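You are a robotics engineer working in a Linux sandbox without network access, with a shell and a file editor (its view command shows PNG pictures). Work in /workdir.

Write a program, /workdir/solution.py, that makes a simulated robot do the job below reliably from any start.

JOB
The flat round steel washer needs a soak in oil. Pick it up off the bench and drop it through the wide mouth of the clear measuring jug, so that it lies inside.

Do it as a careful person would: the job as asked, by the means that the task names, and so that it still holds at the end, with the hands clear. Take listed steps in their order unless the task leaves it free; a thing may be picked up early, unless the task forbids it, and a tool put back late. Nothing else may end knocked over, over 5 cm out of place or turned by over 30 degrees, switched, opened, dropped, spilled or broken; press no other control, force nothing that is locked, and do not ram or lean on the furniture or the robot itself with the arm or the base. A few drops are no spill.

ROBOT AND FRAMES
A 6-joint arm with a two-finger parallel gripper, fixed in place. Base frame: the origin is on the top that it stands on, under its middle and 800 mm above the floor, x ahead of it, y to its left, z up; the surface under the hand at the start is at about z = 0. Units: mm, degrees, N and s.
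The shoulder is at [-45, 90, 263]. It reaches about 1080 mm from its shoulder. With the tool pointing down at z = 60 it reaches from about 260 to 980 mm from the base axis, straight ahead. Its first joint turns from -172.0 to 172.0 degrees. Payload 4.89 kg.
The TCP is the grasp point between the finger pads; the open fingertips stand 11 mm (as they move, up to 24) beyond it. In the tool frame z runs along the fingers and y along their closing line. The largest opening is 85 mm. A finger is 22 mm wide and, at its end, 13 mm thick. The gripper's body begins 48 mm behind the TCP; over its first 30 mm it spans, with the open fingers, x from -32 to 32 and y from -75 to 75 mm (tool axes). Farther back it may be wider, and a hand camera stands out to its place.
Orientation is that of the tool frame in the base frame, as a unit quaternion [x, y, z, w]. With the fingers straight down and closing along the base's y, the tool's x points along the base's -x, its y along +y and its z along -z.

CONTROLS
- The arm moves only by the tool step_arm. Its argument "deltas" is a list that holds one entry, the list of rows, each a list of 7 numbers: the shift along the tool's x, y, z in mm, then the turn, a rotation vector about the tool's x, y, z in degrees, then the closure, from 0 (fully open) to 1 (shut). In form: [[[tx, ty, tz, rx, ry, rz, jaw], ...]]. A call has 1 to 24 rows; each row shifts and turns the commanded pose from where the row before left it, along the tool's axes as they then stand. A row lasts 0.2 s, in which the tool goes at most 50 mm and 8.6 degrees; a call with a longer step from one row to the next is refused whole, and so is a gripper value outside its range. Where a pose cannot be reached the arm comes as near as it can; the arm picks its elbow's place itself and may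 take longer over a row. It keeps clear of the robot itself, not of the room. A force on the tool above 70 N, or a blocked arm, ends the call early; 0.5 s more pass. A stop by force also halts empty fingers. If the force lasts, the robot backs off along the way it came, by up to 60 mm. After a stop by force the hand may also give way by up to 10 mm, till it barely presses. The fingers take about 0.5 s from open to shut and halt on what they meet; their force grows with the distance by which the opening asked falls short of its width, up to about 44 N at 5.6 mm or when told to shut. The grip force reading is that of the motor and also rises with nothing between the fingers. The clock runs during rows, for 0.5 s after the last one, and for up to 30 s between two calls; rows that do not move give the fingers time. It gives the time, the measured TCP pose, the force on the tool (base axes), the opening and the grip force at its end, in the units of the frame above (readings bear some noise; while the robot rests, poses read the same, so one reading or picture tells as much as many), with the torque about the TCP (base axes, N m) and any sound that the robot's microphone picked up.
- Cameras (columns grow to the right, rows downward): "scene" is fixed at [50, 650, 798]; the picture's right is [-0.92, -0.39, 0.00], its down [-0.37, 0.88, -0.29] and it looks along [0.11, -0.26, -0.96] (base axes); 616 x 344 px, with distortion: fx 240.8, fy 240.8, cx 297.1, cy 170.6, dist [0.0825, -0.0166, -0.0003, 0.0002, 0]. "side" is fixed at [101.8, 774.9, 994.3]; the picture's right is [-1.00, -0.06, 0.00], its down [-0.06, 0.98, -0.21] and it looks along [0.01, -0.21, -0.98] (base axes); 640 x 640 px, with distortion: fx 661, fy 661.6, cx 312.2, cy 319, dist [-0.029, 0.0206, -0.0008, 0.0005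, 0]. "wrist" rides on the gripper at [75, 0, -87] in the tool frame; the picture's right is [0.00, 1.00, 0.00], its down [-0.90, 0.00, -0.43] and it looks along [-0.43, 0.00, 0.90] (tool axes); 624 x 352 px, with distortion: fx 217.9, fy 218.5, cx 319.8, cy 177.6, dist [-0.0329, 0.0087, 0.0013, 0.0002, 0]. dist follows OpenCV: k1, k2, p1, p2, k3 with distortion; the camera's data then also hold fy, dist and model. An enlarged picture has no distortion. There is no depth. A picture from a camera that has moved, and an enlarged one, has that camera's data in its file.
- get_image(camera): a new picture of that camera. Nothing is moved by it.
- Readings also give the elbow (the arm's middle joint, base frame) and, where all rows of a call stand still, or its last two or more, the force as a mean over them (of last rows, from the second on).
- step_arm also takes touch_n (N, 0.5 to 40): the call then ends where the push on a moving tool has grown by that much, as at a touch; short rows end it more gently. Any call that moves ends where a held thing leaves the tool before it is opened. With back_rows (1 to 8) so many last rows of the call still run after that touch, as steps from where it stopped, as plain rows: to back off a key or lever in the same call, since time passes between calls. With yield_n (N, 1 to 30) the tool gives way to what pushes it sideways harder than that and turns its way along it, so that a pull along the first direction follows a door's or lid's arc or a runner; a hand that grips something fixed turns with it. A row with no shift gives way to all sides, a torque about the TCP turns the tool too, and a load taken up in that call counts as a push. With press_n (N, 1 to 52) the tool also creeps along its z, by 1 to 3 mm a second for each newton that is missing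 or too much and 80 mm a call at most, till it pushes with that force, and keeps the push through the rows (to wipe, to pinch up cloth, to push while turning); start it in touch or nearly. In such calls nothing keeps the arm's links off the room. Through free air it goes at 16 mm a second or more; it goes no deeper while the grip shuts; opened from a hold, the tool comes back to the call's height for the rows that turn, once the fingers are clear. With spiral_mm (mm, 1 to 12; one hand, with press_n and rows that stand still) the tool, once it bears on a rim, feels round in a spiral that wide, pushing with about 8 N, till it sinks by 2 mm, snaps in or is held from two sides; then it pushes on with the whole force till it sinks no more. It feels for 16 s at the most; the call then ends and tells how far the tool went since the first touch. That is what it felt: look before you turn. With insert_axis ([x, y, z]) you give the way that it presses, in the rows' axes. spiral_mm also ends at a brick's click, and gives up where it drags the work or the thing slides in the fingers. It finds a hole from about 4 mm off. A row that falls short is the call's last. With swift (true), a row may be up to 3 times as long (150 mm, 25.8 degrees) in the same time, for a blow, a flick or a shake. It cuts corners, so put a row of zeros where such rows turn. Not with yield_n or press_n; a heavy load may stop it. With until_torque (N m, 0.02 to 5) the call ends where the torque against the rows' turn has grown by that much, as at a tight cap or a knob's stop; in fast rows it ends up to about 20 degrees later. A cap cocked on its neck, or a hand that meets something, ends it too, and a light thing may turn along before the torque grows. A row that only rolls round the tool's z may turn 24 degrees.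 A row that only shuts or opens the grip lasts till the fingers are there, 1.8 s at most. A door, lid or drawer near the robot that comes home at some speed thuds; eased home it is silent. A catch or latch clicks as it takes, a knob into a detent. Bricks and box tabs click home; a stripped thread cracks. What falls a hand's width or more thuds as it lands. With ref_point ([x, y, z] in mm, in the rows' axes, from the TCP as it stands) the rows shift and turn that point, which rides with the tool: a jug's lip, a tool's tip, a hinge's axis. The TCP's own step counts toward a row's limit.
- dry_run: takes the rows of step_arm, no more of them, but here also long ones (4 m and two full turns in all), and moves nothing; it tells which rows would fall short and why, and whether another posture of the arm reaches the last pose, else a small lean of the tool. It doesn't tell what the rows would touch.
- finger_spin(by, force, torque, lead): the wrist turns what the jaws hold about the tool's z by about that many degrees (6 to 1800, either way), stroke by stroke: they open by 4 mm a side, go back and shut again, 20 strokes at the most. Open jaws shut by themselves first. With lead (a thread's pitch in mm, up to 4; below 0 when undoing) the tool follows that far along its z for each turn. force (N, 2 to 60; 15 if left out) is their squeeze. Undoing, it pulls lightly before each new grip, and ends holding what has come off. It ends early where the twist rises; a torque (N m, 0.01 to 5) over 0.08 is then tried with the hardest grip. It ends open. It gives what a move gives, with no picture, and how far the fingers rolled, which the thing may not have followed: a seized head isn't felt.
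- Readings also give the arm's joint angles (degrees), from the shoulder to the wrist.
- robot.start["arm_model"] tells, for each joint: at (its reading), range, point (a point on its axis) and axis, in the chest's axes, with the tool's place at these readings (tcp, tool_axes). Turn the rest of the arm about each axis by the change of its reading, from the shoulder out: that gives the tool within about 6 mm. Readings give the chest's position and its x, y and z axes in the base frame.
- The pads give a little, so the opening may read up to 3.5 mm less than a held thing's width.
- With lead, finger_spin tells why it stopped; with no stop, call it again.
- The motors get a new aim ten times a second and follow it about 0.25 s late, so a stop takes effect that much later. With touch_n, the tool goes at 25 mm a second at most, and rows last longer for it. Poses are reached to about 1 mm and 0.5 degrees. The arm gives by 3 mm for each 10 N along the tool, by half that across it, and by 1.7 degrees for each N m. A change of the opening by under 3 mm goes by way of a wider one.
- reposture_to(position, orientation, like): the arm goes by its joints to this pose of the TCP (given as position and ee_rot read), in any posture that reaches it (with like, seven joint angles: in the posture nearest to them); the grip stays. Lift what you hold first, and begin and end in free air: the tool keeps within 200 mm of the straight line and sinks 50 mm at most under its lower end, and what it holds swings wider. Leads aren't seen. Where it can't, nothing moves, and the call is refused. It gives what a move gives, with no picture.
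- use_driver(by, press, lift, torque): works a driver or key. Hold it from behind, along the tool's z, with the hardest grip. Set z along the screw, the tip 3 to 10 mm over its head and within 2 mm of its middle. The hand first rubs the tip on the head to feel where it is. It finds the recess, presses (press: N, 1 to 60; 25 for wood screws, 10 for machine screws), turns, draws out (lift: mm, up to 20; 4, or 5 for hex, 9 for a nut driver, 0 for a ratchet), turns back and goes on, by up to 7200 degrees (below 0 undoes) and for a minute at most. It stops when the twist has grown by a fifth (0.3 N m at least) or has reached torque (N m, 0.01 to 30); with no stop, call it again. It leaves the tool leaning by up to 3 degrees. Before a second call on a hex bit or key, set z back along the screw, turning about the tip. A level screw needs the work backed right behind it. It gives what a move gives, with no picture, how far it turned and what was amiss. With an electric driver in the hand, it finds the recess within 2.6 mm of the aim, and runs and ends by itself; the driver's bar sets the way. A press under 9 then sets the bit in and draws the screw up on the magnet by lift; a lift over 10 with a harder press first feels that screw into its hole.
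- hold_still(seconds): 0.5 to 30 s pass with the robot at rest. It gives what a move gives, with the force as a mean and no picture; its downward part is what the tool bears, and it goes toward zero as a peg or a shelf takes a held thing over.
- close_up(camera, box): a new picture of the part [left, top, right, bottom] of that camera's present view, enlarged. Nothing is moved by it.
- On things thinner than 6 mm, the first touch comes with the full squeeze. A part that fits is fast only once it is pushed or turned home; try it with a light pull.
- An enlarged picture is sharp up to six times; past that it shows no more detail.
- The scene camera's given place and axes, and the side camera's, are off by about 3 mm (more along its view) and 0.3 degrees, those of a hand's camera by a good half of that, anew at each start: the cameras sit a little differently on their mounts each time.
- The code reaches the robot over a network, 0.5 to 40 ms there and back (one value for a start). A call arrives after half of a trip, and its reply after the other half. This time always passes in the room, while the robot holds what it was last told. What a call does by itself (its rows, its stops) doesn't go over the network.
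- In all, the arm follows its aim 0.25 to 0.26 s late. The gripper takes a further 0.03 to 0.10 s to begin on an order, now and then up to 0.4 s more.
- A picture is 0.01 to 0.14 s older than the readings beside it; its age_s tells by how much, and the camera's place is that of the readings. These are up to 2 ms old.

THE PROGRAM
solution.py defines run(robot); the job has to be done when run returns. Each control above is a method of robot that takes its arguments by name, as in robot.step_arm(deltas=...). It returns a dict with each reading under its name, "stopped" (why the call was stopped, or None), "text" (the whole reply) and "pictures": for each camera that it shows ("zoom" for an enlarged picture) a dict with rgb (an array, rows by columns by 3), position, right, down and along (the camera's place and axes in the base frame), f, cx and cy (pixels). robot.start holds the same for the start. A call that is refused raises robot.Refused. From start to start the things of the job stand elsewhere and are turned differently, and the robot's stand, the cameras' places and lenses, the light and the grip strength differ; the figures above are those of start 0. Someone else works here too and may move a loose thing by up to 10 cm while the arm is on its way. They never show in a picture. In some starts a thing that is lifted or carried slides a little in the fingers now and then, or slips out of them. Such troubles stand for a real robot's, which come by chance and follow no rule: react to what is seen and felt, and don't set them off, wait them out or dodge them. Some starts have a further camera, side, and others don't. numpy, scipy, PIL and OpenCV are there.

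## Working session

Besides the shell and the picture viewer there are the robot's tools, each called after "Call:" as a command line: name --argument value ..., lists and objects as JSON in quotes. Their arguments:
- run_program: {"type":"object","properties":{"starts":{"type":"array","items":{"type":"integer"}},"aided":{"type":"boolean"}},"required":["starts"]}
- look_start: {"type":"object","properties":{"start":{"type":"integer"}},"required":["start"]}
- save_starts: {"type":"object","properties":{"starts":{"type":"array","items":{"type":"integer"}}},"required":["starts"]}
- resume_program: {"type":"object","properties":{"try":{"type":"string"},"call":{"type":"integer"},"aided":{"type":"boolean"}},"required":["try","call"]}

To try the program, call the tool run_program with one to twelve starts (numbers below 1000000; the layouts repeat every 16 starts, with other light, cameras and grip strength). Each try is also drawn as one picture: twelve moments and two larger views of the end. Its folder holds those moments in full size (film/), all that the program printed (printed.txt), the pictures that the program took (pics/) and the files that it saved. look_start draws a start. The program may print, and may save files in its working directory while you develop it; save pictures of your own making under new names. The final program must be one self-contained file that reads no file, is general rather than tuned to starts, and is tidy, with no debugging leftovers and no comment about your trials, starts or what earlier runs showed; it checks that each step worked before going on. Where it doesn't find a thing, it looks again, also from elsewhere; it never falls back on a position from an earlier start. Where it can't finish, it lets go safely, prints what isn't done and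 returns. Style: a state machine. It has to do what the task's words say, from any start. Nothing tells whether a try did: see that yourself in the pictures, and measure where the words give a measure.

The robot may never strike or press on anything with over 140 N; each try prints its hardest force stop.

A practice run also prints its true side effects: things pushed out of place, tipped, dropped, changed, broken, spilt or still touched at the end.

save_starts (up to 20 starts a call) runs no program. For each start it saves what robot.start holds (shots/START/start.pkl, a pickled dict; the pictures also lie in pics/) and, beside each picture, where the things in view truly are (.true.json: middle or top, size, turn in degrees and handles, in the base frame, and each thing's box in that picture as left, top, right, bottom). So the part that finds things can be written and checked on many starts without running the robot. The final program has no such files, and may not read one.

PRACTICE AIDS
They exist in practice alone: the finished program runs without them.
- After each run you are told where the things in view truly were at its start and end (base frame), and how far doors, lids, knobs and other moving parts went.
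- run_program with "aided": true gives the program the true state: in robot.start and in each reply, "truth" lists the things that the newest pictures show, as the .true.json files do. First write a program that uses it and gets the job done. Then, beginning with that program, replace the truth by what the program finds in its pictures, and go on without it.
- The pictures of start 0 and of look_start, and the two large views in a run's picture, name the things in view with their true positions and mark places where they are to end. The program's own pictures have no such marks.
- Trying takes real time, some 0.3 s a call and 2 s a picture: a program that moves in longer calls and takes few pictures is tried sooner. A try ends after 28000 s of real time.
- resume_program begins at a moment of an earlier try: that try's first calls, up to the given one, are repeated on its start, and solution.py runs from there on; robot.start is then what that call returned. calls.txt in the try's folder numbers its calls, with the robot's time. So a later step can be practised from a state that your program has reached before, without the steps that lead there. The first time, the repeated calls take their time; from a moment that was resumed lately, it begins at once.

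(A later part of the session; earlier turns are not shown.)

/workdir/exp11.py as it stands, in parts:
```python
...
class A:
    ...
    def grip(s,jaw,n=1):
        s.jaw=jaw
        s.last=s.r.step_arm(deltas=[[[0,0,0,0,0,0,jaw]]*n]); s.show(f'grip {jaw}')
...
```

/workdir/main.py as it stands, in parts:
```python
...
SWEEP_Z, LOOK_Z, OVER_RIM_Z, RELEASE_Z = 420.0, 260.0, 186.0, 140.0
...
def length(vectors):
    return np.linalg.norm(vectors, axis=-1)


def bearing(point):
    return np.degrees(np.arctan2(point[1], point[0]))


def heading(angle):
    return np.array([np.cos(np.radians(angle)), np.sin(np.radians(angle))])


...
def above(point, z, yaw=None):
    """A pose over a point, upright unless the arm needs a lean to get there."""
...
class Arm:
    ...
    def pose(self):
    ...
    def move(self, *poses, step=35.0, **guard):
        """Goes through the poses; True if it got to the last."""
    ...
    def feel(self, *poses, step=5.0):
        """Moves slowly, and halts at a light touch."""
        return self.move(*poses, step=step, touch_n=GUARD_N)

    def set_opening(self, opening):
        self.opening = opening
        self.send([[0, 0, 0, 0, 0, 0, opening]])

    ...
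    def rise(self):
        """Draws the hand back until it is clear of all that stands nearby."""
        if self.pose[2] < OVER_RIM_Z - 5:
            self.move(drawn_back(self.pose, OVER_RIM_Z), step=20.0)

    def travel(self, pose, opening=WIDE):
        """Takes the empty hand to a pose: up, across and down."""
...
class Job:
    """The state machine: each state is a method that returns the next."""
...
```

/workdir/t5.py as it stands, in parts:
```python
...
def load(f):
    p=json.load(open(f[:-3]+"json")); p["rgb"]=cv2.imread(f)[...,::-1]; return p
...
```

Call:
run_program --starts '[32,33,34,35,37,38,41,42,44,47]'

```text
start 32: the program ran to its end; ended at 54 s after 40 calls; force stops 0; side effects: none; picture: runs/025_start32/film.png
truly, at the start (base frame, mm): washer middle [-4.0, 626.0, 1.0], turned 160.0 degrees; measuring jug middle [220.0, 818.0, 73.0], turned 12.0 degrees; lid thumb screw middle [204.0, 493.0, 69.0], turned -94.0 degrees; lid thumb screw middle [315.0, 485.0, 69.0], turned -94.0 degrees; red nest clamp middle [310.0, 121.0, 222.0], turned to 95.0 degrees (shut -2.0, open 95.0); module lid middle [265.0, 570.0, 70.0], turned -94.0 degrees; lid thumb screw middle [215.0, 655.0, 69.0], turned -94.0 degrees
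truly, at the end (base frame, mm): washer middle [209.0, 818.0, 5.0], turned 170.0 degrees; measuring jug middle [220.0, 818.0, 73.0], turned 12.0 degrees; lid thumb screw middle [215.0, 655.0, 69.0], turned -94.0 degrees; lid thumb screw middle [327.0, 647.0, 69.0], turned -94.0 degrees; module lid middle [265.0, 570.0, 70.0], turned -94.0 degrees; lid thumb screw middle [466.0, 896.0, 69.0], turned -66.0 degrees; electronic module middle [253.0, 571.0, 30.0], turned -94.0 degrees; lid thumb screw middle [204.0, 493.0, 69.0], turned -94.0 degrees; lid thumb screw middle [532.0, 748.0, 69.0], turned -66.0 degrees; module lid middle [550.0, 845.0, 70.0], turned -66.0 degrees; bolt middle [75.0, 550.0, 9.0], turned -90.0 degrees; lid thumb screw middle [315.0, 485.0, 69.0], turned -94.0 degrees; electronic module middle [539.0, 840.0, 30.0], turned -66.0 degrees; lid thumb screw middle [568.0, 942.0, 69.0], turned -66.0 degrees
truly, parts that move: red nest clamp turns from -2 (shut) to 95 (open) degrees: 95 at the start, 95 to 95 on the way, 95 at the end; left bench drawer slides from 0 (shut) to 360 (open) mm: 0 at the start, 0 to 0 on the way, 0 at the end
Done: the washer lies in the jug.

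start 33: the program ran to its end; ended at 51 s after 37 calls; force stops 0; side effects: none; picture: runs/025_start33/film.png
truly, at the start (base frame, mm): washer middle [-20.0, 744.0, 1.0], turned 11.0 degrees; measuring jug middle [118.0, 785.0, 73.0], turned -114.0 degrees
truly, at the end (base frame, mm): washer middle [125.0, 802.0, 5.0], turned 14.0 degrees; measuring jug middle [118.0, 785.0, 73.0], turned -114.0 degrees; lid thumb screw middle [165.0, 555.0, 69.0], turned -94.0 degrees; lid thumb screw middle [416.0, 796.0, 69.0], turned -66.0 degrees; lid thumb screw middle [277.0, 547.0, 69.0], turned -94.0 degrees; bolt middle [-10.0, 571.0, 9.0], turned -90.0 degrees; module lid middle [215.0, 470.0, 70.0], turned -94.0 degrees; electronic module middle [203.0, 471.0, 30.0], turned -94.0 degrees; module lid middle [500.0, 745.0, 70.0], turned -66.0 degrees; lid thumb screw middle [482.0, 648.0, 69.0], turned -66.0 degrees
truly, parts that move: left bench drawer slides from 0 (shut) to 360 (open) mm: 0 at the start, 0 to 0 on the way, 0 at the end
Done: the washer lies in the jug.

start 34: the program ran to its end; ended at 102 s after 72 calls; force stops 0; side effects: none; picture: runs/025_start34/film.png
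truly, at the start (base frame, mm): washer middle [345.0, 405.0, 1.0], turned 115.0 degrees; measuring jug middle [700.0, 312.0, 73.0], turned 80.0 degrees; lid thumb screw middle [544.0, 240.0, 69.0], turned -139.0 degrees; bolt middle [264.0, 373.0, 9.0], turned -135.0 degrees; lid thumb screw middle [422.0, 134.0, 69.0], turned -139.0 degrees
truly, at the end (base frame, mm): washer middle [700.0, 296.0, 5.0], turned 7.0 degrees; measuring jug middle [700.0, 312.0, 73.0], turned 80.0 degrees; lid thumb screw middle [618.0, 156.0, 69.0], turned -139.0 degrees; lid thumb screw middle [544.0, 240.0, 69.0], turned -139.0 degrees; module lid middle [520.0, 145.0, 70.0], turned -139.0 degrees; lid thumb screw middle [834.0, 82.0, 69.0], turned -111.0 degrees; module lid middle [916.0, 138.0, 70.0], turned -111.0 degrees; electronic module middle [512.0, 154.0, 30.0], turned -139.0 degrees; electronic module middle [904.0, 142.0, 30.0], turned -111.0 degrees; lid thumb screw middle [495.0, 50.0, 69.0], turned -139.0 degrees; lid thumb screw middle [422.0, 134.0, 69.0], turned -139.0 degrees; lid thumb screw middle [939.0, 42.0, 69.0], turned -111.0 degrees
truly, parts that move: left bench drawer slides from 0 (shut) to 360 (open) mm: 0 at the start, 0 to 0 on the way, 0 at the end
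Done: the washer lies in the jug.

start 35: the program ran to its end; ended at 159 s after 101 calls; force stops 0; side effects: none; picture: runs/025_start35/film.png
truly, at the start (base frame, mm): washer middle [56.0, 450.0, 1.0], turned 45.0 degrees; measuring jug middle [265.0, 754.0, 73.0], turned 171.0 degrees; lid thumb screw middle [315.0, 435.0, 69.0], turned -94.0 degrees; lid thumb screw middle [327.0, 597.0, 69.0], turned -94.0 degrees; module lid middle [265.0, 520.0, 70.0], turned -94.0 degrees; ink pad middle [510.0, 435.0, 8.0], turned -90.0 degrees; lid thumb screw middle [204.0, 443.0, 69.0], turned -94.0 degrees; lid thumb screw middle [532.0, 698.0, 69.0], turned -66.0 degrees; lid thumb screw middle [215.0, 605.0, 69.0], turned -94.0 degrees; electronic module middle [253.0, 521.0, 30.0], turned -94.0 degrees; red nest clamp middle [310.0, 71.0, 222.0], turned to 95.0 degrees (shut -2.0, open 95.0); bench scale middle [560.0, 250.0, 9.0], turned -90.0 degrees; contact pins middle [310.0, 230.0, 16.0], slid to -0.0 (shut 0.0, open 2.0); bench scale tare button middle [472.0, 188.0, 19.0], slid to -0.0 (shut 0.0, open 2.0)
truly, at the end (base frame, mm): washer middle [278.0, 755.0, 5.0], turned 178.0 degrees; measuring jug middle [265.0, 754.0, 73.0], turned 171.0 degrees; lid thumb screw middle [215.0, 605.0, 69.0], turned -94.0 degrees; lid thumb screw middle [327.0, 597.0, 69.0], turned -94.0 degrees; lid thumb screw middle [466.0, 846.0, 69.0], turned -66.0 degrees; module lid middle [265.0, 520.0, 70.0], turned -94.0 degrees; lid thumb screw middle [532.0, 698.0, 69.0], turned -66.0 degrees; module lid middle [550.0, 795.0, 70.0], turned -66.0 degrees; electronic module middle [253.0, 521.0, 30.0], turned -94.0 degrees; electronic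 module middle [539.0, 790.0, 30.0], turned -66.0 degrees; lid thumb screw middle [568.0, 892.0, 69.0], turned -66.0 degrees; lid thumb screw middle [204.0, 443.0, 69.0], turned -94.0 degrees; lid thumb screw middle [315.0, 435.0, 69.0], turned -94.0 degrees; lid thumb screw middle [634.0, 744.0, 69.0], turned -66.0 degrees
truly, parts that move: red nest clamp turns from -2 (shut) to 95 (open) degrees: 95 at the start, 95 to 95 on the way, 95 at the end; contact pins slides from 0 (shut) to 2 (open) mm: -0 at the start, -0 to -0 on the way, -0 at the end; bench scale tare button slides from 0 (shut) to 2 (open) mm: -0 at the start, -0 to -0 on the way, -0 at the end; left bench drawer slides from 0 (shut) to 360 (open) mm: 0 at the start, 0 to 0 on the way, 0 at the end
Done: the washer lies in the jug.

start 37: the program ran to its end; ended at 61 s after 40 calls; force stops 0; side effects: none; picture: runs/025_start37/film.png
truly, at the start (base frame, mm): washer middle [370.0, 524.0, 1.0], turned 47.0 degrees; measuring jug middle [744.0, 539.0, 73.0], turned 89.0 degrees
truly, at the end (base frame, mm): washer middle [745.0, 525.0, 5.0], turned 56.0 degrees; measuring jug middle [744.0, 539.0, 73.0], turned 89.0 degrees; lid thumb screw middle [892.0, 304.0, 69.0], turned -111.0 degrees; lid thumb screw middle [544.0, 311.0, 69.0], turned -139.0 degrees; lid thumb screw middle [618.0, 227.0, 69.0], turned -139.0 degrees; lid thumb screw middle [997.0, 264.0, 69.0], turned -111.0 degrees; module lid middle [916.0, 209.0, 70.0], turned -111.0 degrees; module lid middle [520.0, 216.0, 70.0], turned -139.0 degrees; electronic module middle [904.0, 213.0, 30.0], turned -111.0 degrees
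truly, parts that move: left bench drawer slides from 0 (shut) to 360 (open) mm: 0 at the start, 0 to 0 on the way, 0 at the end
Done: the washer lies in the jug.

start 38: the program ran to its end; ended at 58 s after 43 calls; force stops 0; side effects: none; picture: runs/025_start38/film.png
truly, at the start (base frame, mm): washer middle [30.0, 850.0, 1.0], turned 91.0 degrees; measuring jug middle [305.0, 821.0, 73.0], turned 107.0 degrees
truly, at the end (base frame, mm): washer middle [309.0, 808.0, 5.0], turned 95.0 degrees; measuring jug middle [305.0, 821.0, 73.0], turned 107.0 degrees; lid thumb screw middle [327.0, 647.0, 69.0], turned -94.0 degrees; lid thumb screw middle [215.0, 655.0, 69.0], turned -94.0 degrees; lid thumb screw middle [466.0, 896.0, 69.0], turned -66.0 degrees; lid thumb screw middle [532.0, 748.0, 69.0], turned -66.0 degrees; module lid middle [265.0, 570.0, 70.0], turned -94.0 degrees; module lid middle [550.0, 845.0, 70.0], turned -66.0 degrees; electronic module middle [539.0, 840.0, 30.0], turned -66.0 degrees; electronic module middle [253.0, 571.0, 30.0], turned -94.0 degrees; lid thumb screw middle [315.0, 485.0, 69.0], turned -94.0 degrees; lid thumb screw middle [634.0, 794.0, 69.0], turned -66.0 degrees; lid thumb screw middle [204.0, 493.0, 69.0], turned -94.0 degrees; bolt middle [40.0, 604.0, 9.0], turned -90.0 degrees
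truly, parts that move: left bench drawer slides from 0 (shut) to 360 (open) mm: 0 at the start, 0 to 0 on the way, 0 at the end
Done: the washer lies in the jug.

start 41: the program ran to its end; ended at 81 s after 64 calls; force stops 0; side effects: none; picture: runs/025_start41/film.png
truly, at the start (base frame, mm): washer middle [81.0, 663.0, 1.0], turned -71.0 degrees; measuring jug middle [265.0, 669.0, 73.0], turned 178.0 degrees; lid thumb screw middle [315.0, 385.0, 69.0], turned -94.0 degrees; lid thumb screw middle [327.0, 547.0, 69.0], turned -94.0 degrees; module lid middle [265.0, 470.0, 70.0], turned -94.0 degrees; lid thumb screw middle [204.0, 393.0, 69.0], turned -94.0 degrees; lid thumb screw middle [215.0, 555.0, 69.0], turned -94.0 degrees; electronic module middle [253.0, 471.0, 30.0], turned -94.0 degrees; ink pad middle [510.0, 385.0, 8.0], turned -90.0 degrees; lid thumb screw middle [532.0, 648.0, 69.0], turned -66.0 degrees
truly, at the end (base frame, mm): washer middle [281.0, 670.0, 5.0], turned -74.0 degrees; measuring jug middle [265.0, 669.0, 73.0], turned 178.0 degrees; lid thumb screw middle [327.0, 547.0, 69.0], turned -94.0 degrees; lid thumb screw middle [215.0, 555.0, 69.0], turned -94.0 degrees; module lid middle [265.0, 470.0, 70.0], turned -94.0 degrees; lid thumb screw middle [466.0, 796.0, 69.0], turned -66.0 degrees; lid thumb screw middle [532.0, 648.0, 69.0], turned -66.0 degrees; electronic module middle [253.0, 471.0, 30.0], turned -94.0 degrees; module lid middle [550.0, 745.0, 70.0], turned -66.0 degrees; lid thumb screw middle [315.0, 385.0, 69.0], turned -94.0 degrees; lid thumb screw middle [204.0, 393.0, 69.0], turned -94.0 degrees; electronic module middle [539.0, 740.0, 30.0], turned -66.0 degrees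; lid thumb screw middle [634.0, 694.0, 69.0], turned -66.0 degrees
truly, parts that move: contact pins slides from 0 (shut) to 2 (open) mm: -0 at the start, -0 to -0 on the way, -0 at the end; left bench drawer slides from 0 (shut) to 360 (open) mm: 0 at the start, 0 to 0 on the way, 0 at the end
Done: the washer lies in the jug.

start 42: the program ran to its end; ended at 87 s after 57 calls; force stops 0; side effects: none; picture: runs/025_start42/film.png
truly, at the start (base frame, mm): washer middle [-1.0, 431.0, 1.0], turned -114.0 degrees; measuring jug middle [143.0, 914.0, 73.0], turned 135.0 degrees; lid thumb screw middle [265.0, 435.0, 69.0], turned -94.0 degrees; red nest clamp middle [260.0, 71.0, 222.0], turned to 95.0 degrees (shut -2.0, open 95.0); ink pad middle [460.0, 435.0, 8.0], turned -90.0 degrees; module lid middle [215.0, 520.0, 70.0], turned -94.0 degrees; lid thumb screw middle [277.0, 597.0, 69.0], turned -94.0 degrees; lid thumb screw middle [154.0, 443.0, 69.0], turned -94.0 degrees; bench scale middle [510.0, 250.0, 9.0], turned -90.0 degrees; bench scale tare button middle [422.0, 188.0, 19.0], slid to -0.0 (shut 0.0, open 2.0)
truly, at the end (base frame, mm): washer middle [150.0, 909.0, 5.0], turned -87.0 degrees; measuring jug middle [143.0, 914.0, 73.0], turned 135.0 degrees; lid thumb screw middle [416.0, 846.0, 69.0], turned -66.0 degrees; lid thumb screw middle [165.0, 605.0, 69.0], turned -94.0 degrees; lid thumb screw middle [277.0, 597.0, 69.0], turned -94.0 degrees; lid thumb screw middle [518.0, 892.0, 69.0], turned -66.0 degrees; module lid middle [500.0, 795.0, 70.0], turned -66.0 degrees
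truly, parts that move: red nest clamp turns from -2 (shut) to 95 (open) degrees: 95 at the start, 95 to 95 on the way, 95 at the end; bench scale tare button slides from 0 (shut) to 2 (open) mm: -0 at the start, -0 to -0 on the way, -0 at the end; left bench drawer slides from 0 (shut) to 360 (open) mm: 0 at the start, 0 to 0 on the way, 0 at the end; contact pins slides from 0 (shut) to 2 (open) mm: -0 at the start, -0 to -0 on the way, -0 at the end
Done: the washer lies in the jug.

start 44: the program ran to its end; ended at 72 s after 42 calls; force stops 0; side effects: none; picture: runs/025_start44/film.png
truly, at the start (base frame, mm): washer middle [230.0, 317.0, 1.0], turned -64.0 degrees; measuring jug middle [682.0, 366.0, 73.0], turned -140.0 degrees
truly, at the end (base frame, mm): washer middle [695.0, 372.0, 5.0], turned -60.0 degrees; measuring jug middle [682.0, 366.0, 73.0], turned -140.0 degrees; lid thumb screw middle [579.0, 276.0, 69.0], turned -139.0 degrees; lid thumb screw middle [653.0, 191.0, 69.0], turned -139.0 degrees; module lid middle [555.0, 180.0, 70.0], turned -139.0 degrees; lid thumb screw middle [928.0, 269.0, 69.0], turned -111.0 degrees; electronic module middle [547.0, 189.0, 30.0], turned -139.0 degrees; lid thumb screw middle [870.0, 118.0, 69.0], turned -111.0 degrees; lid thumb screw middle [457.0, 169.0, 69.0], turned -139.0 degrees; module lid middle [951.0, 173.0, 70.0], turned -111.0 degrees; lid thumb screw middle [531.0, 85.0, 69.0], turned -139.0 degrees; electronic module middle [940.0, 178.0, 30.0], turned -111.0 degrees; lid thumb screw middle [1032.0, 229.0, 69.0], turned -111.0 degrees
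truly, parts that move: left bench drawer slides from 0 (shut) to 360 (open) mm: 0 at the start, 0 to 0 on the way, 0 at the end; contact pins slides from 0 (shut) to 2 (open) mm: -0 at the start, -0 to -0 on the way, -0 at the end
Done: the washer lies in the jug.

start 47: the program ran to its end; ended at 67 s after 41 calls; force stops 0; side effects: none; picture: runs/025_start47/film.png
truly, at the start (base frame, mm): washer middle [409.0, 503.0, 1.0], turned -33.0 degrees; measuring jug middle [809.0, 376.0, 73.0], turned -167.0 degrees
truly, at the end (base frame, mm): washer middle [825.0, 379.0, 5.0], turned -34.0 degrees; measuring jug middle [809.0, 376.0, 73.0], turned -167.0 degrees; lid thumb screw middle [892.0, 234.0, 69.0], turned -111.0 degrees; lid thumb screw middle [997.0, 194.0, 69.0], turned -111.0 degrees; module lid middle [916.0, 138.0, 70.0], turned -111.0 degrees; lid thumb screw middle [834.0, 82.0, 69.0], turned -111.0 degrees; electronic module middle [904.0, 142.0, 30.0], turned -111.0 degrees; lid thumb screw middle [618.0, 156.0, 69.0], turned -139.0 degrees; lid thumb screw middle [544.0, 240.0, 69.0], turned -139.0 degrees; lid thumb screw middle [939.0, 42.0, 69.0], turned -111.0 degrees; module lid middle [520.0, 145.0, 70.0], turned -139.0 degrees
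truly, parts that move: left bench drawer slides from 0 (shut) to 360 (open) mm: 0 at the start, 0 to 0 on the way, 0 at the end
Done: the washer lies in the jug.
```

```bash
cd /workdir && python3 brief.py 'runs/025_*'; for d in runs/025_*; do grep -h -E '^    (bright 12|yellow 47)' $d/log.txt | awk '{print substr($1,1,1) substr($3,3,4)}' | tr '\n' ' '; echo; done | cut -c1-200
```

```text
== runs/025_start32
searcht0 J[207,819] W[-3,629] 
 G [-3,629,24,90,0,-0] end [97,719] grasp w23.4 f15.9 carry>dro drop>vie(thud) W[210,822]>finish
== runs/025_start33
searcht0 J[125,796] W[-19,743] 
 G [-19,743,24,91,0,-0] end [-19,813] grasp w23.7 f7.7 carry>dro drop>vie(thud) W[125,803]>finish
== runs/025_start34
searcht0 J[698,296] W[345,402] 
 G [345,402,24,89,-0,-0] end [565,356] reach>view_w W[401,415] 
 G [401,415,24,46,-0,-0] end [561,356] grasp w23.7 f11.0 carry>dro STOP[596,340,185][-0,-0,0] the held thinthud drop>rec W[580,362] 
 G [580,362,24,22,-0,-0] end [570,356] grasp w23.2 f6.9 carry>dro drop>vie(thud) W[701,296]>finish
== runs/025_start35
searcht0 J[277,754] W[52,452] 
 G [52,452,24,-16,-0,0] end [152,682] grasp w21.0 f1.6 W[40,395] 
 G [40,395,24,114,0,-0] end [150,675] grasp w23.4 f10.4 STOP[150,674,150][-0,-0,0] the held thin carry>rec W[142,673] 
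 G [142,673,24,68,-0,-0] end [152,673] grasp w23.6 f10.7 STOP[143,671,57][-0,0,-0] the held thin carry>rec W[140,673] 
 G [140,673,24,68,-0,-0] end [150,683] grasp w22.9 f9.4 carry>dro drop>vie(thud) W[276,759]>finish
== runs/025_start37
searcht0 J[743,527] W[366,524] 
 G [366,524,24,125,0,-0] end [596,504] grasp w23.1 f7.9 carry>dro drop>vie W[743,527]>finish
== runs/025_start38
searcht0 J[310,805] W[30,848] 
 G [30,848,24,117,0,-0] end [160,815] grasp w23.9 f14.8 carry>dro drop>vie(thud) W[309,807]>finish
== runs/025_start41
searcht6 J[280,666] W[80,661] 
 G [80,661,24,53,-0,-0] end [180,771] grasp w23.6 f8.1 carry>rec W[81,661] 
 G [81,661,24,53,-0,-0] end [171,761] grasp w23.9 f8.1 carry>dro drop>vie(thud) W[281,669]>finish
== runs/025_start42
searcht0 J[152,906] W[-3,432] 
 G [-3,432,24,120,0,-0] end [86,772] reach>view_w W[-2,362] 
 G [-2,362,24,110,0,-0] end [87,772] grasp w23.4 f6.4 carry>dro drop>vie(thud) W[148,913]>finish
== runs/025_start44
searcht0 J[697,373] W[232,317] 
 G [232,317,24,-46,-0,0] end [562,437] grasp w23.4 f7.1 carry>dro drop>vie(thud) W[698,371]>finish
== runs/025_start47
searcht0 J[826,380] W[408,503] 
 G [408,503,24,-49,-0,0] end [708,470] grasp w22.9 f8.9 carry>dro drop>vie(thud) W[825,379]>finish
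y0.82 b0.95 y0.9, b0.96 y0.49 b0.91 b0.9, y0.87 b0.96 y0.89 
y0.72 b0.94 y0.85 b0.96 y0.74 b0.93 b0.91 y0.84 b0.93 y0.84 
y0.83 b0.96 y0.91 b0.96 y0.86 b0.81 b0.85 b0.96 y0.87 b0.92 b0.89 b0.96 y0.83 b0.93 b0.92 y0.9, b0.93 y0.89 
y0.74 b b0.65 b0.47 b0.93 y0.92 b0.95 y0.52 b0.94 b0.91 b0.95 y0.53 b0.91 b0.9, b0.97 y0.8, b0.92 b0.92 b0.97 y0.8, b0.92 b0.92 y0.9, b0.94 y0.9, 
y0.86 b0.91 y0.85 b0.93 y0.77 b0.85 b0.88 y0.89 b0.88 y0.81 
y0.63 y b0.93 y0.85 y0.92 b0.96 y0.81 b0.88 b0.85 y0.88 b0.94 y0.91 
y0.76 b b0.51 b0.6, b b0.49 b0.94 y0.91 b0.98 y0.77 b0.96 b0.95 b0.97 y0.77 b0.96 b0.95 y0.88 b0.97 y0.89 
b b b0.66 y0.77 b0.95 y0.83 b0.95 y0.71 b0.91 b0.93 b0.96 b0.95 b0.91 y0.83 b0.9, y0.77 
y0.83 b0.93 y0.89 b0.95 y0.45 b0.94 b0.9, y0.92 b0.93 y0.86 
y0.84 b0.95 y0.85 b0.95 y0.77 b0.93 b0.9, y0.91 b0.93 y0.83 
```

```bash
cd /workdir && cat showplan.py; ls runs/025_start34/*.pkl runs/025_start35/*.pkl; python3 showplan.py 'runs/025_start3[45]/plan[23].pkl'
```

```text
import sys,pickle,cv2,numpy as np,glob, main as m
ims=[]
for f in [g for a in sys.argv[1:] for g in sorted(glob.glob(a))]:
    views,route,grip,w,j=pickle.load(open(f,'rb')); b=m.Bench(); b.views=views
    c=(w+j)/2; a=np.arange(-380,380,2.); P=np.dstack(np.meshgrid(c[0]+a,c[1]-a))
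    room=b.room(m.at_height(P.reshape(-1,2),0)).reshape(P.shape[:2])
    im=np.zeros(P.shape[:2]+(3,))
    for p,_ in views:
        v,s=m.top_view(p,m.at_height(P,0)); u,vv,_=m.project(p,m.at_height(P,0)); s&=(vv<195)|(im.sum(2)==0); im[s]=v[s]
    im=im[:,:,::-1].astype(np.uint8).copy()
    for lv,col in((0,(0,0,255)),(40,(0,200,0))):
        cv2.drawContours(im,cv2.findContours((room>lv).astype(np.uint8),cv2.RETR_LIST,cv2.CHAIN_APPROX_NONE)[0],-1,col,1)
    q=lambda p:(int((p[0]-c[0]+380)/2),int((380-(p[1]-c[1]))/2))
    for p,p2 in zip(route,route[1:]): cv2.line(im,q(p),q(p2),(255,0,0),2)
    cv2.circle(im,q(j),30,(0,255,255),1)
    if grip is not None:
        for p,r in zip(m.hand_balls(grip),m.HAND[:,3]): cv2.circle(im,q(p),int(r/2),(255,0,255),1)
    cv2.putText(im,f[5:],(3,12),0,.45,(0,255,255),1); ims.append(im)
n=min(4,len(ims))
while len(ims)%n: ims.append(ims[0]*0)
cv2.imwrite('v/a.png',np.vstack([np.hstack(ims[i:i+n]) for i in range(0,len(ims),n)]))
runs/025_start34/plan2.pkl
runs/025_start34/plan3.pkl
runs/025_start34/plan4.pkl
runs/025_start35/plan2.pkl
runs/025_start35/plan3.pkl
runs/025_start35/plan4.pkl
runs/025_start35/plan5.pkl
```

View /workdir/v/a.png

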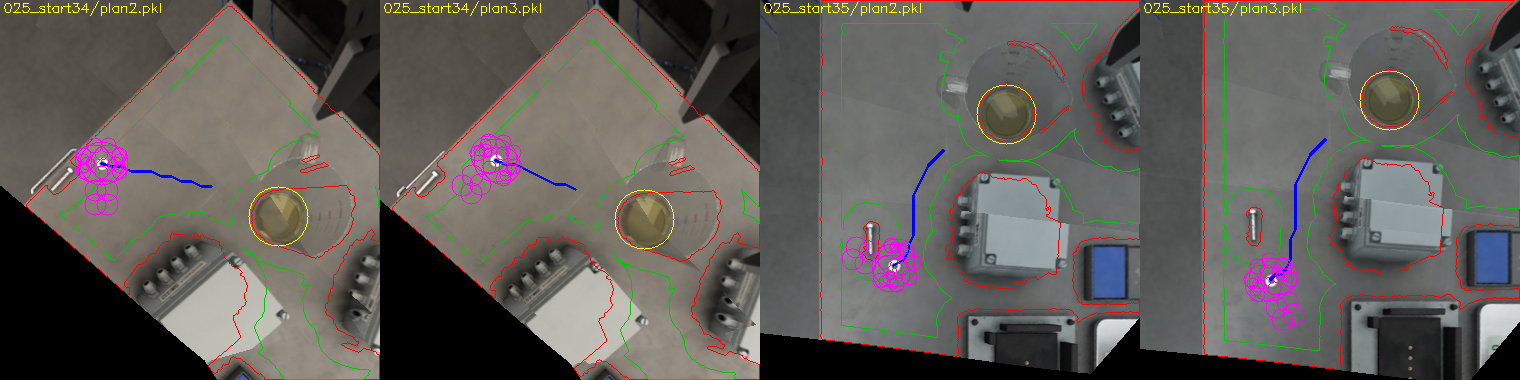

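```bash
cd /workdir && python3 - <<'EOF'
import json
d=json.load(open('shots/0/pics/000_side.true.json')); d=d if isinstance(d,list) else d['things']
for t in d:
    if t['name'] in('electronic module','bolt','measuring jug'): print({k:v for k,v in t.items() if k!='box'})
EOF
cat > scatter.py <<'EOF'


# ---- stress harness (development only): leave the washer at awkward spots and let the program fetch it
def _scatter():
    tl = open('events.txt', 'w'); n = [0]; memo = {}
    def truth(self):
        out = []
        for c in self.cameras: out += self.robot.get_image(camera=c)['truth']
        return out
    def get(T, name, near):
        L = [t for t in T if t['name'] == name]
        return min(L, key=lambda t: length(np.array(t['centre'][:2]) - near)) if L else None
    def spots(self):
        T = truth(self) + self.robot.start['truth']; rng = np.random.default_rng(int(self.home * 10)); out = []
        m, b, j = get(T, 'electronic module', self.washer), get(T, 'bolt', self.washer), get(T, 'measuring jug', self.jug)
        for kind in KINDS:
            if kind in ('gland', 'wall') and m:
                c = np.array(m['centre'][:2]); a, s = heading(m['yaw']), heading(m['yaw'] + 90)
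                p = c - s * 92 + a * rng.uniform(-80, 80) if kind == 'gland' else c - a * 113 + s * rng.uniform(-60, 10)
                out.append((kind, p, bearing(a) if kind == 'gland' else bearing(s)))
            if kind == 'bolt' and b:
                s = heading(b['yaw'] + 90); out.append((kind, np.array(b['centre'][:2]) + s * 24 + heading(b['yaw']) * rng.uniform(-15, 15), b['yaw']))
            if kind == 'near': out.append((kind, (310 if not 70 < bearing(self.washer) < 82 else 330) * heading(bearing(self.washer)), None))
            if kind == 'far': out.append((kind, 955 * heading(bearing(self.jug) + 11), None))
            if kind == 'handle': out.append((kind, self.jug + 100 * heading(j['yaw'] + rng.choice([-22, 22])), None))
        return out
    real_carry = Job.carry
    def carry(self):
        arm = self.arm
        if 'spots' not in memo: memo['spots'] = spots(self)
        if n[0]: print('   fetched after tries', self.tries, file=tl, flush=True)
        self.tries = 0
        if not memo['spots']: n[0] = 0; return real_carry(self)
        kind, p, line = memo['spots'][0]; yaw = bearing(p)
        if line is not None: yaw += (line + 90 - yaw + 90) % 180 - 90
        arm.move(above(arm.pose, OVER_RIM_Z, self.grip[3]), step=12.)
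        if arm.holding: arm.move(above(p, OVER_RIM_Z, yaw), step=15.)
        if arm.holding: arm.feel(above(p, 34 if kind in ('near', 'far', 'bolt') else 50, yaw))
        if not arm.holding: n[0] = 0; return self.recover
        memo['spots'].pop(0); n[0] = 1; z = arm.pose[2]
        arm.set_opening(30); arm.rise(); self.washer = arm.pose[:2]; self.blocked = []
        arm.travel(above(self.washer, LOOK_Z)); t = get(truth(self), 'washer', p)
        print(kind, 'aim', p.round(), 'from z%.0f' % z, 'lies', t and (t['centre'], t['tilt']), 'd jug %.0f' % length(self.jug - (t['centre'][:2] if t else p)), file=tl, flush=True)
        return self.view_washer
    carry.__name__ = 'carry'; Job.carry = carry
KINDS = ['near', 'bolt', 'wall', 'gland', 'handle', 'far', 'gland']
_scatter()
EOF
cat main.py scatter.py devlog.py > solution.py
```

```text
{'name': 'measuring jug', 'centre': [220.0, 818.0, 73.0], 'size': [173.0, 120.0, 145.0], 'yaw': 12.0, 'tilt': 0, 'foot_top_z': [0.0, 145.0], 'handles': [[299.0, 835.0, 80.0]]}
{'name': 'electronic module', 'centre': [253.0, 571.0, 30.0], 'size': [180.0, 154.0, 60.0], 'yaw': -94.0, 'tilt': 0, 'foot_top_z': [0.0, 60.0]}
```

Call:
run_program --starts '[32,44,37]' --aided true

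```text
start 32: the program ran to its end; ended at 1022 s after 627 calls; force stops 0; side effects: none; picture: runs/026_start32/film.png
truly, at the start (base frame, mm): washer middle [-4.0, 626.0, 1.0], turned 160.0 degrees; measuring jug middle [220.0, 818.0, 73.0], turned 12.0 degrees; lid thumb screw middle [204.0, 493.0, 69.0], turned -94.0 degrees; lid thumb screw middle [315.0, 485.0, 69.0], turned -94.0 degrees; red nest clamp middle [310.0, 121.0, 222.0], turned to 95.0 degrees (shut -2.0, open 95.0); module lid middle [265.0, 570.0, 70.0], turned -94.0 degrees; lid thumb screw middle [215.0, 655.0, 69.0], turned -94.0 degrees
truly, at the end (base frame, mm): washer middle [211.0, 818.0, 5.0], turned -142.0 degrees; measuring jug middle [220.0, 819.0, 73.0], turned 14.0 degrees; lid thumb screw middle [215.0, 655.0, 69.0], turned -94.0 degrees; lid thumb screw middle [327.0, 647.0, 69.0], turned -94.0 degrees; module lid middle [265.0, 570.0, 70.0], turned -94.0 degrees; lid thumb screw middle [466.0, 896.0, 69.0], turned -66.0 degrees; electronic module middle [253.0, 571.0, 30.0], turned -94.0 degrees; lid thumb screw middle [204.0, 493.0, 69.0], turned -94.0 degrees; lid thumb screw middle [532.0, 748.0, 69.0], turned -66.0 degrees; module lid middle [550.0, 845.0, 70.0], turned -66.0 degrees; lid thumb screw middle [315.0, 485.0, 69.0], turned -94.0 degrees; bolt middle [75.0, 550.0, 9.0], turned -90.0 degrees; electronic module middle [539.0, 840.0, 30.0], turned -66.0 degrees; lid thumb screw middle [568.0, 942.0, 69.0], turned -66.0 degrees
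truly, parts that move: red nest clamp turns from -2 (shut) to 95 (open) degrees: 95 at the start, 95 to 95 on the way, 95 at the end; left bench drawer slides from 0 (shut) to 360 (open) mm: 0 at the start, 0 to 0 on the way, 0 at the end; contact pins slides from 0 (shut) to 2 (open) mm: -0 at the start, -0 to -0 on the way, -0 at the end; bench scale tare button slides from 0 (shut) to 2 (open) mm: -0 at the start, -0 to -0 on the way, -0 at the end
Done: the washer lies in the jug.

start 44: the program ran to its end; ended at 329 s after 208 calls; force stops 4, the hardest at 70 N; side effects: none; picture: runs/026_start44/film.png
truly, at the start (base frame, mm): washer middle [230.0, 317.0, 1.0], turned -64.0 degrees; measuring jug middle [682.0, 366.0, 73.0], turned -140.0 degrees
truly, at the end (base frame, mm): washer middle [615.0, 277.0, 1.0], turned 153.0 degrees; measuring jug middle [683.0, 367.0, 73.0], turned -140.0 degrees; lid thumb screw middle [583.0, 278.0, 69.0], turned -139.0 degrees; lid thumb screw middle [656.0, 193.0, 69.0], turned -139.0 degrees; module lid middle [558.0, 182.0, 70.0], turned -139.0 degrees; electronic module middle [550.0, 191.0, 30.0], turned -139.0 degrees; lid thumb screw middle [533.0, 87.0, 69.0], turned -139.0 degrees; lid thumb screw middle [870.0, 118.0, 69.0], turned -111.0 degrees; lid thumb screw middle [928.0, 269.0, 69.0], turned -111.0 degrees; module lid middle [951.0, 173.0, 70.0], turned -111.0 degrees; bolt middle [318.0, 388.0, 9.0], turned -131.0 degrees; ink pad middle [668.0, -53.0, 8.0], turned -135.0 degrees; electronic module middle [940.0, 178.0, 30.0], turned -111.0 degrees
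truly, parts that move: left bench drawer slides from 0 (shut) to 360 (open) mm: 0 at the start, 0 to 0 on the way, 0 at the end; contact pins slides from 0 (shut) to 2 (open) mm: -0 at the start, -0 to -0 on the way, -0 at the end; red nest clamp turns from -2 (shut) to 95 (open) degrees: 95 at the start, 95 to 95 on the way, 95 at the end; bench scale tare button slides from 0 (shut) to 2 (open) mm: -0 at the start, -0 to -0 on the way, -0 at the end
Not done: the washer is not known to be in the jug (no room for the hand at the washer).

start 37: the program ran to its end; ended at 482 s after 317 calls; force stops 3, the hardest at 70 N; side effects: none; picture: runs/026_start37/film.png
truly, at the start (base frame, mm): washer middle [370.0, 524.0, 1.0], turned 47.0 degrees; measuring jug middle [744.0, 539.0, 73.0], turned 89.0 degrees
truly, at the end (base frame, mm): washer middle [789.0, 602.0, 1.0], turned -46.0 degrees; measuring jug middle [744.0, 539.0, 73.0], turned 89.0 degrees; lid thumb screw middle [892.0, 304.0, 69.0], turned -111.0 degrees; lid thumb screw middle [558.0, 298.0, 69.0], turned -138.0 degrees; lid thumb screw middle [633.0, 215.0, 69.0], turned -138.0 degrees
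truly, parts that move: left bench drawer slides from 0 (shut) to 360 (open) mm: 0 at the start, 0 to 0 on the way, 0 at the end; contact pins slides from 0 (shut) to 2 (open) mm: -0 at the start, -0 to -0 on the way, -0 at the end; red nest clamp turns from -2 (shut) to 95 (open) degrees: 95 at the start, 95 to 95 on the way, 95 at the end
Not done: the washer is not known to be in the jug (no room for the hand at the washer).
```

```bash
cd /workdir && tail -n 30 runs/026_*/events.txt; python3 brief.py 'runs/026_*' | cut -c1-190
```

```text
==> runs/026_start32/events.txt <==
near aim [-13. 310.] from z34 lies ([-14.0, 303.0, 1.0], 0) d jug 562
   fetched after tries 4
bolt aim [ 99. 543.] from z34 lies ([98.0, 543.0, 1.0], 0) d jug 297
   fetched after tries 1
wall aim [231. 686.] from z49 lies ([231.0, 685.0, 1.0], 0) d jug 136
   fetched after tries 1
gland aim [159. 551.] from z49 lies ([156.0, 553.0, 1.0], 180) d jug 271
   fetched after tries 1
handle aim [306. 802.] from z158 lies ([303.0, 803.0, 1.0], 0) d jug 97
   fetched after tries 4
far aim [ 53. 954.] from z37 lies ([54.0, 955.0, 1.0], 0) d jug 205
   fetched after tries 7
gland aim [157. 511.] from z49 lies ([156.0, 512.0, 1.0], 0) d jug 311
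   fetched after tries 1

==> runs/026_start37/events.txt <==
near aim [179. 253.] from z35 lies ([176.0, 252.0, 1.0], 0) d jug 630
   fetched after tries 2
bolt aim [402. 315.] from z34 lies None d jug 401
   fetched after tries 1
wall aim [579. 321.] from z52 lies ([581.0, 322.0, 1.0], 180) d jug 261
   fetched after tries 1
gland aim [446. 290.] from z51 lies ([449.0, 289.0, 1.0], 180) d jug 378
   fetched after tries 7

==> runs/026_start44/events.txt <==
near aim [183. 250.] from z34 lies ([179.0, 244.0, 1.0], 0) d jug 534
   fetched after tries 4
bolt aim [338. 371.] from z35 lies ([339.0, 372.0, 1.0], 0) d jug 358
   fetched after tries 1
wall aim [622. 274.] from z58 lies ([615.0, 277.0, 1.0], 0) d jug 127
== runs/026_start32
searcht0 J[207,819] W[-3,629] 
 G [-3,629,24,90,0,-0] end [97,719] grasp w19.0 f1.1 W[-28,683] 
 G [-28,683,24,152,0,-0] end [82,743] grasp w23.3 f11.9 STOP[-12,310,183][0,0,0] the held thin carry>rec W[-13,309] 
 G [-17,305,26,232,9,12] end [96,719] grasp w22.5 f8.9 STOP[-19,347,30][0,-0,-1] the held thin pull>vie W[-14,338] 
 G [-19,332,26,232,9,12] end [95,728] grasp w22.6 f6.1 STOP[-20,362,29][0,-0,-0] the held thin pull>vie W[-16,352] 
 G [-19,352,26,182,16,0] end [93,722] grasp w23.2 f11.6 pull>vie W[-17,435] 
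 G [-17,435,24,152,0,-0] end [92,725] grasp w23.1 f14.1 STOP[-18,434,158][-0,0,0] the held thin carry>rec W[-15,436] 
 G [-15,436,24,102,0,-0] end [94,726] grasp w24.0 f16.5 STOP[-14,344,185][0,0,-0] the held thinthud carry>rec W[-15,397] 
 G [-15,397,24,102,0,-0] end [94,727] grasp w21.6 f5.1 STOP[-14,396,34][-0,-0,0] the held thin carry>rec W[-11,397] 
 G [-11,397,24,101,0,-0] end [98,717] grasp w23.9 f16.2 carry>vie W[-13,306] 
 G [-16,302,26,232,9,12] end [97,726] grasp w23.0 f12.8 STOP[-16,332,29][-0,0,-0] the held thin pull>vie W[-14,323] 
 G [-20,319,26,212,13,8] end [96,723] grasp w21.1 f1.5 W[-13,327] 
 G [-16,325,26,202,14,6] end [97,727] grasp w23.1 f12.5 pull>vie W[-14,409] 
 G [-14,409,24,102,0,-0] end [95,719] grasp w23.7 f12.7 STOP[52,485,184][-0,-0,-0] the held thinthud carry>rec W[16,445] 
 G [16,445,24,97,0,-0] end [96,725] grasp w23.6 f15.7 carry>vie W[99,545] 
 G [99,545,24,-0,-0,0] end [109,705] grasp w23.5 f15.9 carry>vie W[231,687] 
 G [231,687,24,91,0,-0] end [127,697] grasp w23.1 f15.7 STOP[233,686,104][-0,-0,0] the held thin carry>rec W[238,689] 
 G [238,689,24,90,0,-0] end [327,739] grasp w23.5 f16.8 carry>vie W[156,555] 
 G [156,555,24,4,-0,-0] end [126,695] grasp w23.4 f14.3 STOP[156,554,136][-0,-1,0] the held thinthud carry>rec W[114,644] 
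 G [114,644,24,59,-0,-0] end [124,694] grasp w23.7 f16.1 STOP[306,804,158][0,-0,0] the force on  carry>vie W[304,805] 
 G [304,804,26,119,14,-26] end [337,745] grasp w21.0 f3.1 W[307,803] 
 G [306,804,26,119,14,-26] end [327,743] grasp w21.3 f1.5 W[310,803] 
 G [311,801,26,118,14,-26] end [327,743] grasp w24.1 f16.1 STOP[339,749,30][0,-0,-0] the held thin pull>vie W[335,770] 
 G [335,770,24,76,-0,-0] end [327,740] grasp w24.0 f16.1 carry>vie W[54,958] 
 G [54,963,26,86,-0,-16] end [64,849] grasp w18.9 f0.2 W[54,954] 
 G [55,962,26,86,-0,-16] end [64,849] grasp w20.0 f0.1 W[54,954] 
 G [55,957,26,86,-0,-16] end [64,849] grasp w23.0 f15.8 STOP[55,920,31][-0,1,-0] the held thin pull>vie W[55,934] 
 G [58,939,26,66,-6,-14] end [65,849] grasp w21.1 f39.7 W[54,932] 
 G [57,939,26,66,-6,-14] end [64,849] grasp w20.9 f1.4 W[54,933] 
 G [55,936,26,66,-6,-14] end [64,849] grasp w23.3 f12.2 pull>vie W[55,857] 
 G [55,857,24,96,0,-0] end [65,849] grasp w24.1 f15.7 STOP[142,565,186][0,-0,0] the held thinthud carry>rec W[133,575] 
 G [133,575,24,-3,-0,0] end [123,695] grasp w23.8 f16.1 carry>vie W[157,514] 
 G [157,514,24,23,-0,-0] end [117,704] grasp w23.2 f15.5 carry>dro drop>vie(thud) W[211,822]>finish
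== runs/026_start37
searcht0 J[743,525] W[366,524] 
 G [366,524,24,125,0,-0] end [596,504] grasp w23.2 f7.7 STOP[368,523,139][-0,-0,0] the held thin carry>rec W[365,523] 
 G [365,523,24,125,0,-0] end [595,503] grasp w23.6 f7.9 carry>vie W[173,252] 
 G [167,250,26,195,15,4] end [603,482] grasp w23.3 f10.1 pull>vie W[223,312] 
 G [223,312,24,74,-0,-0] end [603,472] grasp w23.5 f4.0 STOP[224,311,187][-0,0,-1] the held thinthud carry>rec W[222,316] 
 G [222,316,24,74,-0,-0] end [602,476] grasp w23.8 f2.9 STOP[341,315,185][0,0,-0] the held thinthud carry>rec W[295,320]>view_jug J[743,526] W[295,320] 
 G [295,320,24,-2,-0,0] end [595,510] grasp w21.9 f0.1 carry>rec W[296,326] 
 G [296,326,24,-12,-0,0] end [596,496] grasp w23.6 f11.2 carry>vie W[402,313] 
 G [402,313,24,-32,-0,0] end [612,453] grasp w23.9 f10.8 carry>vie W[577,323] 
 G [577,323,24,39,-0,-0] end [657,403] grasp w23.7 f10.2 carry>vie W[446,290] 
 G [446,290,24,-76,-0,0] end [606,470] STOP[446,290,59][-0,0,1] the force on  reach>view_w W[446,290] 
 G [449,285,26,-56,-8,13] end [606,470] STOP[444,293,56][-0,0,0] the force on  reach>view_w W[446,290] 
 G [445,291,26,-46,-20,21] end [606,470] STOP[445,294,34][-0,-0,-0] the force on  reach>view_w W[446,290] 
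 G [445,290,26,-26,-26,13] end [606,470] STOP[440,294,38][-0,-0,0] the force on  reach>view_w W[446,290] 
 G [445,291,26,-6,-29,3] end [606,470] STOP[440,292,39][-0,-0,0] the force on  reach>view_w W[446,290] 
 G [445,290,26,13,-29,-6] end [606,470] STOP[444,290,28][0,0,1] the force on  grasp w23.0 f6.4 pull>vie W[435,362] 
 G [435,362,24,19,-0,-0] end [605,472] grasp w23.7 f10.1 STOP[708,619,176][0,0,0] the held thinthud carry>rec W[785,602] 
 G [435,362,24,19,-0,-0] end [613,586]
== runs/026_start44
searcht0 J[697,373] W[232,316] 
 G [232,316,24,-46,-0,0] end [562,436] grasp w23.1 f7.3 carry>vie W[180,243] 
 G [180,237,26,-96,1,15] end [570,443] grasp w23.4 f0.1 pull>vie W[180,244] 
 G [180,237,26,-96,1,15] end [570,444] grasp w24.9 f0.1 pull>vie W[180,246] 
 G [176,245,26,193,15,3] end [570,446] grasp w23.8 f1.6 pull>vie W[239,273] 
 G [239,273,24,78,-0,-0] end [569,443] grasp w27.9 f0.1 carry>vie W[341,371] 
 G [341,371,24,-22,-0,0] end [571,441] grasp w23.6 f7.0 STOP[621,275,57][-0,-0,-1] the force on  carry>vie W[617,274] 
 G [618,274,26,134,20,-21] end [747,234] STOP[648,242,105][0,-0,0] the force on reach>view_w W[618,275] 
 G [618,274,26,114,12,-27] end [748,235] STOP[634,233,105][0,-0,1] the force on reach>view_w W[618,275] 
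 G [617,275,26,4,-29,-2] end [748,235] STOP[569,270,105][-1,0,1] the force on reach>view_w W[617,274] 
 G [617,273,26,94,2,-29] end [747,234] STOP[619,227,105][0,0,0] the force on reach>view_w W[617,275] 
 G [616,275,26,24,-27,-12] end [747,235] STOP[577,255,105][-0,-0,0] the force on reach>view_w W[617,275] 
 G [616,274,26,44,-21,-20] end [747,235] STOP[584,242,105][-1,-0,2] the force on reach>view_w W[618,275] 
 G [617,274,26,64,-13,-27] end [748,235] STOP[597,233,105][-0,-0,1] the force on reach>view_w W[618,275] 
 G [617,274,26,64,-13,-27] end [748,235]
```

```bash
cd /workdir && for s in 44 37; do echo == $s; grep -v '^    ' runs/026_start$s/log.txt | grep -A2 '   stop' | grep -B1 -A1 -E '^grasp|^pull|^carry' | sed 's/washer\[.*//; s/stopped in //' | grep -v -E '^--|view_washer->|recover->' | cut -c1-125 | head -42; done; grep -c . runs/026_start37/calls.txt; grep -i -E 'stop|force' runs/026_start37/calls.txt | head
```

```text
== 44
reach->grasp t26 pose[230.4, 313.7, 23.0, -46.0, 0.0, 0.1] w36.4 f0.1 
grasp->carry t32 pose[231.0, 312.7, 23.9, -46.4, -0.1, 0.0] w23.1 f7.3 
   stop [177.8, 235.2, 26.3] [1.0, 0.3, 0.1] row 10: the force on  
grasp->pull t73 pose[177.6, 235.2, 26.2, -96.4, 1.9, 16.0] w23.4 f0.1 
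pull->view_washer t78 pose[237.8, 264.7, 29.9, -96.4, 1.9, 16.0] w35.5 f0.1 
   stop [177.8, 235.5, 26.1] [0.0, 0.0, -0.8] row 10: the force on  
grasp->pull t108 pose[177.7, 235.5, 26.1, -96.4, 1.8, 15.8] w24.9 f0.1 
pull->view_washer t113 pose[236.8, 265.9, 30.0, -96.3, 1.8, 15.8] w36.0 f0.1 
   stop [173.3, 244.6, 26.1] [-0.8, -0.2, -0.4] row 12: the force on  
grasp->pull t144 pose[173.5, 244.7, 26.2, 194.0, 15.6, 3.9] w23.8 f1.6 
pull->view_washer t149 pose[232.6, 273.3, 30.7, 194.0, 15.6, 3.9] w35.9 f0.0 
   stop [239.9, 274.1, 23.9] [-0.5, 0.3, 0.6] row 9: the force on t 
grasp->carry t174 pose[239.9, 274.1, 23.8, 78.7, 0.2, -0.0] w27.9 f0.1 
carry->view_washer t194 pose[337.0, 373.6, 259.4, 47.3, -0.1, 0.2] w85.2 f0.0 
reach->grasp t209 pose[341.3, 369.1, 23.0, -22.8, -0.0, -0.2] w36.4 f0.1 
grasp->carry t214 pose[340.2, 369.3, 24.0, -22.7, 0.0, 0.0] w23.6 f7.0 
   stop [621.0, 275.1, 57.8] [-0.9, -0.6, -1.0] row 3: the force on t 
carry->view_washer t234 pose[623.6, 275.8, 259.4, 23.7, -0.1, -0.0] w85.3 f0.1 
== 37
reach->grasp t24 pose[368.7, 523.5, 23.1, 125.0, 0.3, -0.0] w36.0 f0.0 
grasp->carry t28 pose[368.9, 523.6, 24.0, 124.9, 0.0, 0.0] w23.2 f7.7 
   stop [368.8, 523.0, 139.8] [-0.3, -0.1, 0.2] row 12: the held thin 
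carry->recover t32 pose[368.8, 523.0, 139.0, 124.9, 0.0, 0.0] w20.6 f0.0 
reach->grasp t52 pose[368.1, 522.3, 23.2, 124.9, -0.1, 0.3] w35.5 f0.1 
grasp->carry t57 pose[368.0, 523.0, 24.1, 124.9, 0.0, 0.0] w23.6 f7.9 
reach->grasp t94 pose[171.2, 251.1, 25.1, 195.4, 15.6, 4.2] w36.8 f0.0 
grasp->pull t98 pose[171.2, 251.1, 26.2, 195.5, 14.9, 4.1] w23.3 f10.1 
   stop [224.4, 311.1, 24.2] [-0.2, 0.4, -0.6] row 13: the force on  
grasp->carry t131 pose[224.4, 311.1, 24.1, 74.5, 0.0, 0.2] w23.5 f4.0 
   stop [224.6, 311.0, 187.1] [-0.3, 0.5, -1.0] row 14: the held thin thud
carry->recover t136 pose[224.6, 311.0, 187.0, 74.5, -0.2, -0.1] w20.3 f0.0 
   stop [223.3, 315.3, 24.1] [-0.3, 0.0, -0.9] row 12: the force on  
grasp->carry t159 pose[223.3, 315.4, 23.9, 74.9, 0.1, 0.1] w23.8 f2.9 
   stop [341.0, 315.0, 185.9] [0.2, 0.1, -0.7] row 12: the held thin thud
carry->recover t166 pose[340.8, 315.2, 185.9, -3.9, -0.0, -0.3] w20.8 f0.1 
   stop [296.0, 322.3, 26.7] [0.9, 0.4, 5.0] row 13: the force on  
grasp->carry t197 pose[295.9, 322.2, 26.5, -2.5, -0.1, 0.2] w21.9 f0.1 
carry->recover t201 pose[295.5, 322.3, 184.8, -2.6, -0.0, -0.5] w20.8 f0.0 
reach->grasp t219 pose[296.1, 328.9, 23.1, -12.3, 0.1, 0.2] w35.6 f0.1 
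grasp->carry t223 pose[296.1, 329.0, 24.0, -12.3, 0.0, 0.0] w23.6 f11.2 
reach->grasp t259 pose[403.4, 315.6, 22.8, -32.2, -0.0, -0.1] w36.3 f0.0 
grasp->carry t263 pose[403.3, 315.8, 23.9, -32.2, 0.0, 0.0] w23.9 f10.8 
reach->grasp t295 pose[577.3, 324.2, 22.9, 39.2, 0.2, -0.2] w36.6 f0.1 
grasp->carry t300 pose[577.3, 324.4, 23.9, 39.2, 0.0, 0.0] w23.7 f10.2 
reach->grasp t431 pose[444.9, 290.9, 28.1, 13.1, -29.1, -6.8] w36.2 f0.1 
grasp->pull t435 pose[445.3, 291.2, 27.6, 13.1, -29.1, -6.7] w23.0 f6.4 
reach->grasp t459 pose[434.8, 362.3, 22.9, 19.7, -0.1, -0.2] w36.0 f0.1 
grasp->carry t463 pose[435.3, 362.3, 24.1, 19.7, 0.0, 0.0] w23.7 f10.1 
   stop [708.5, 619.3, 176.5] [0.3, 0.3, 0.2] row 4: the held thing thud
carry->recover t475 pose[708.4, 619.3, 176.4, 41.3, -7.4, -6.8] w20.5 f0.1 
317
```

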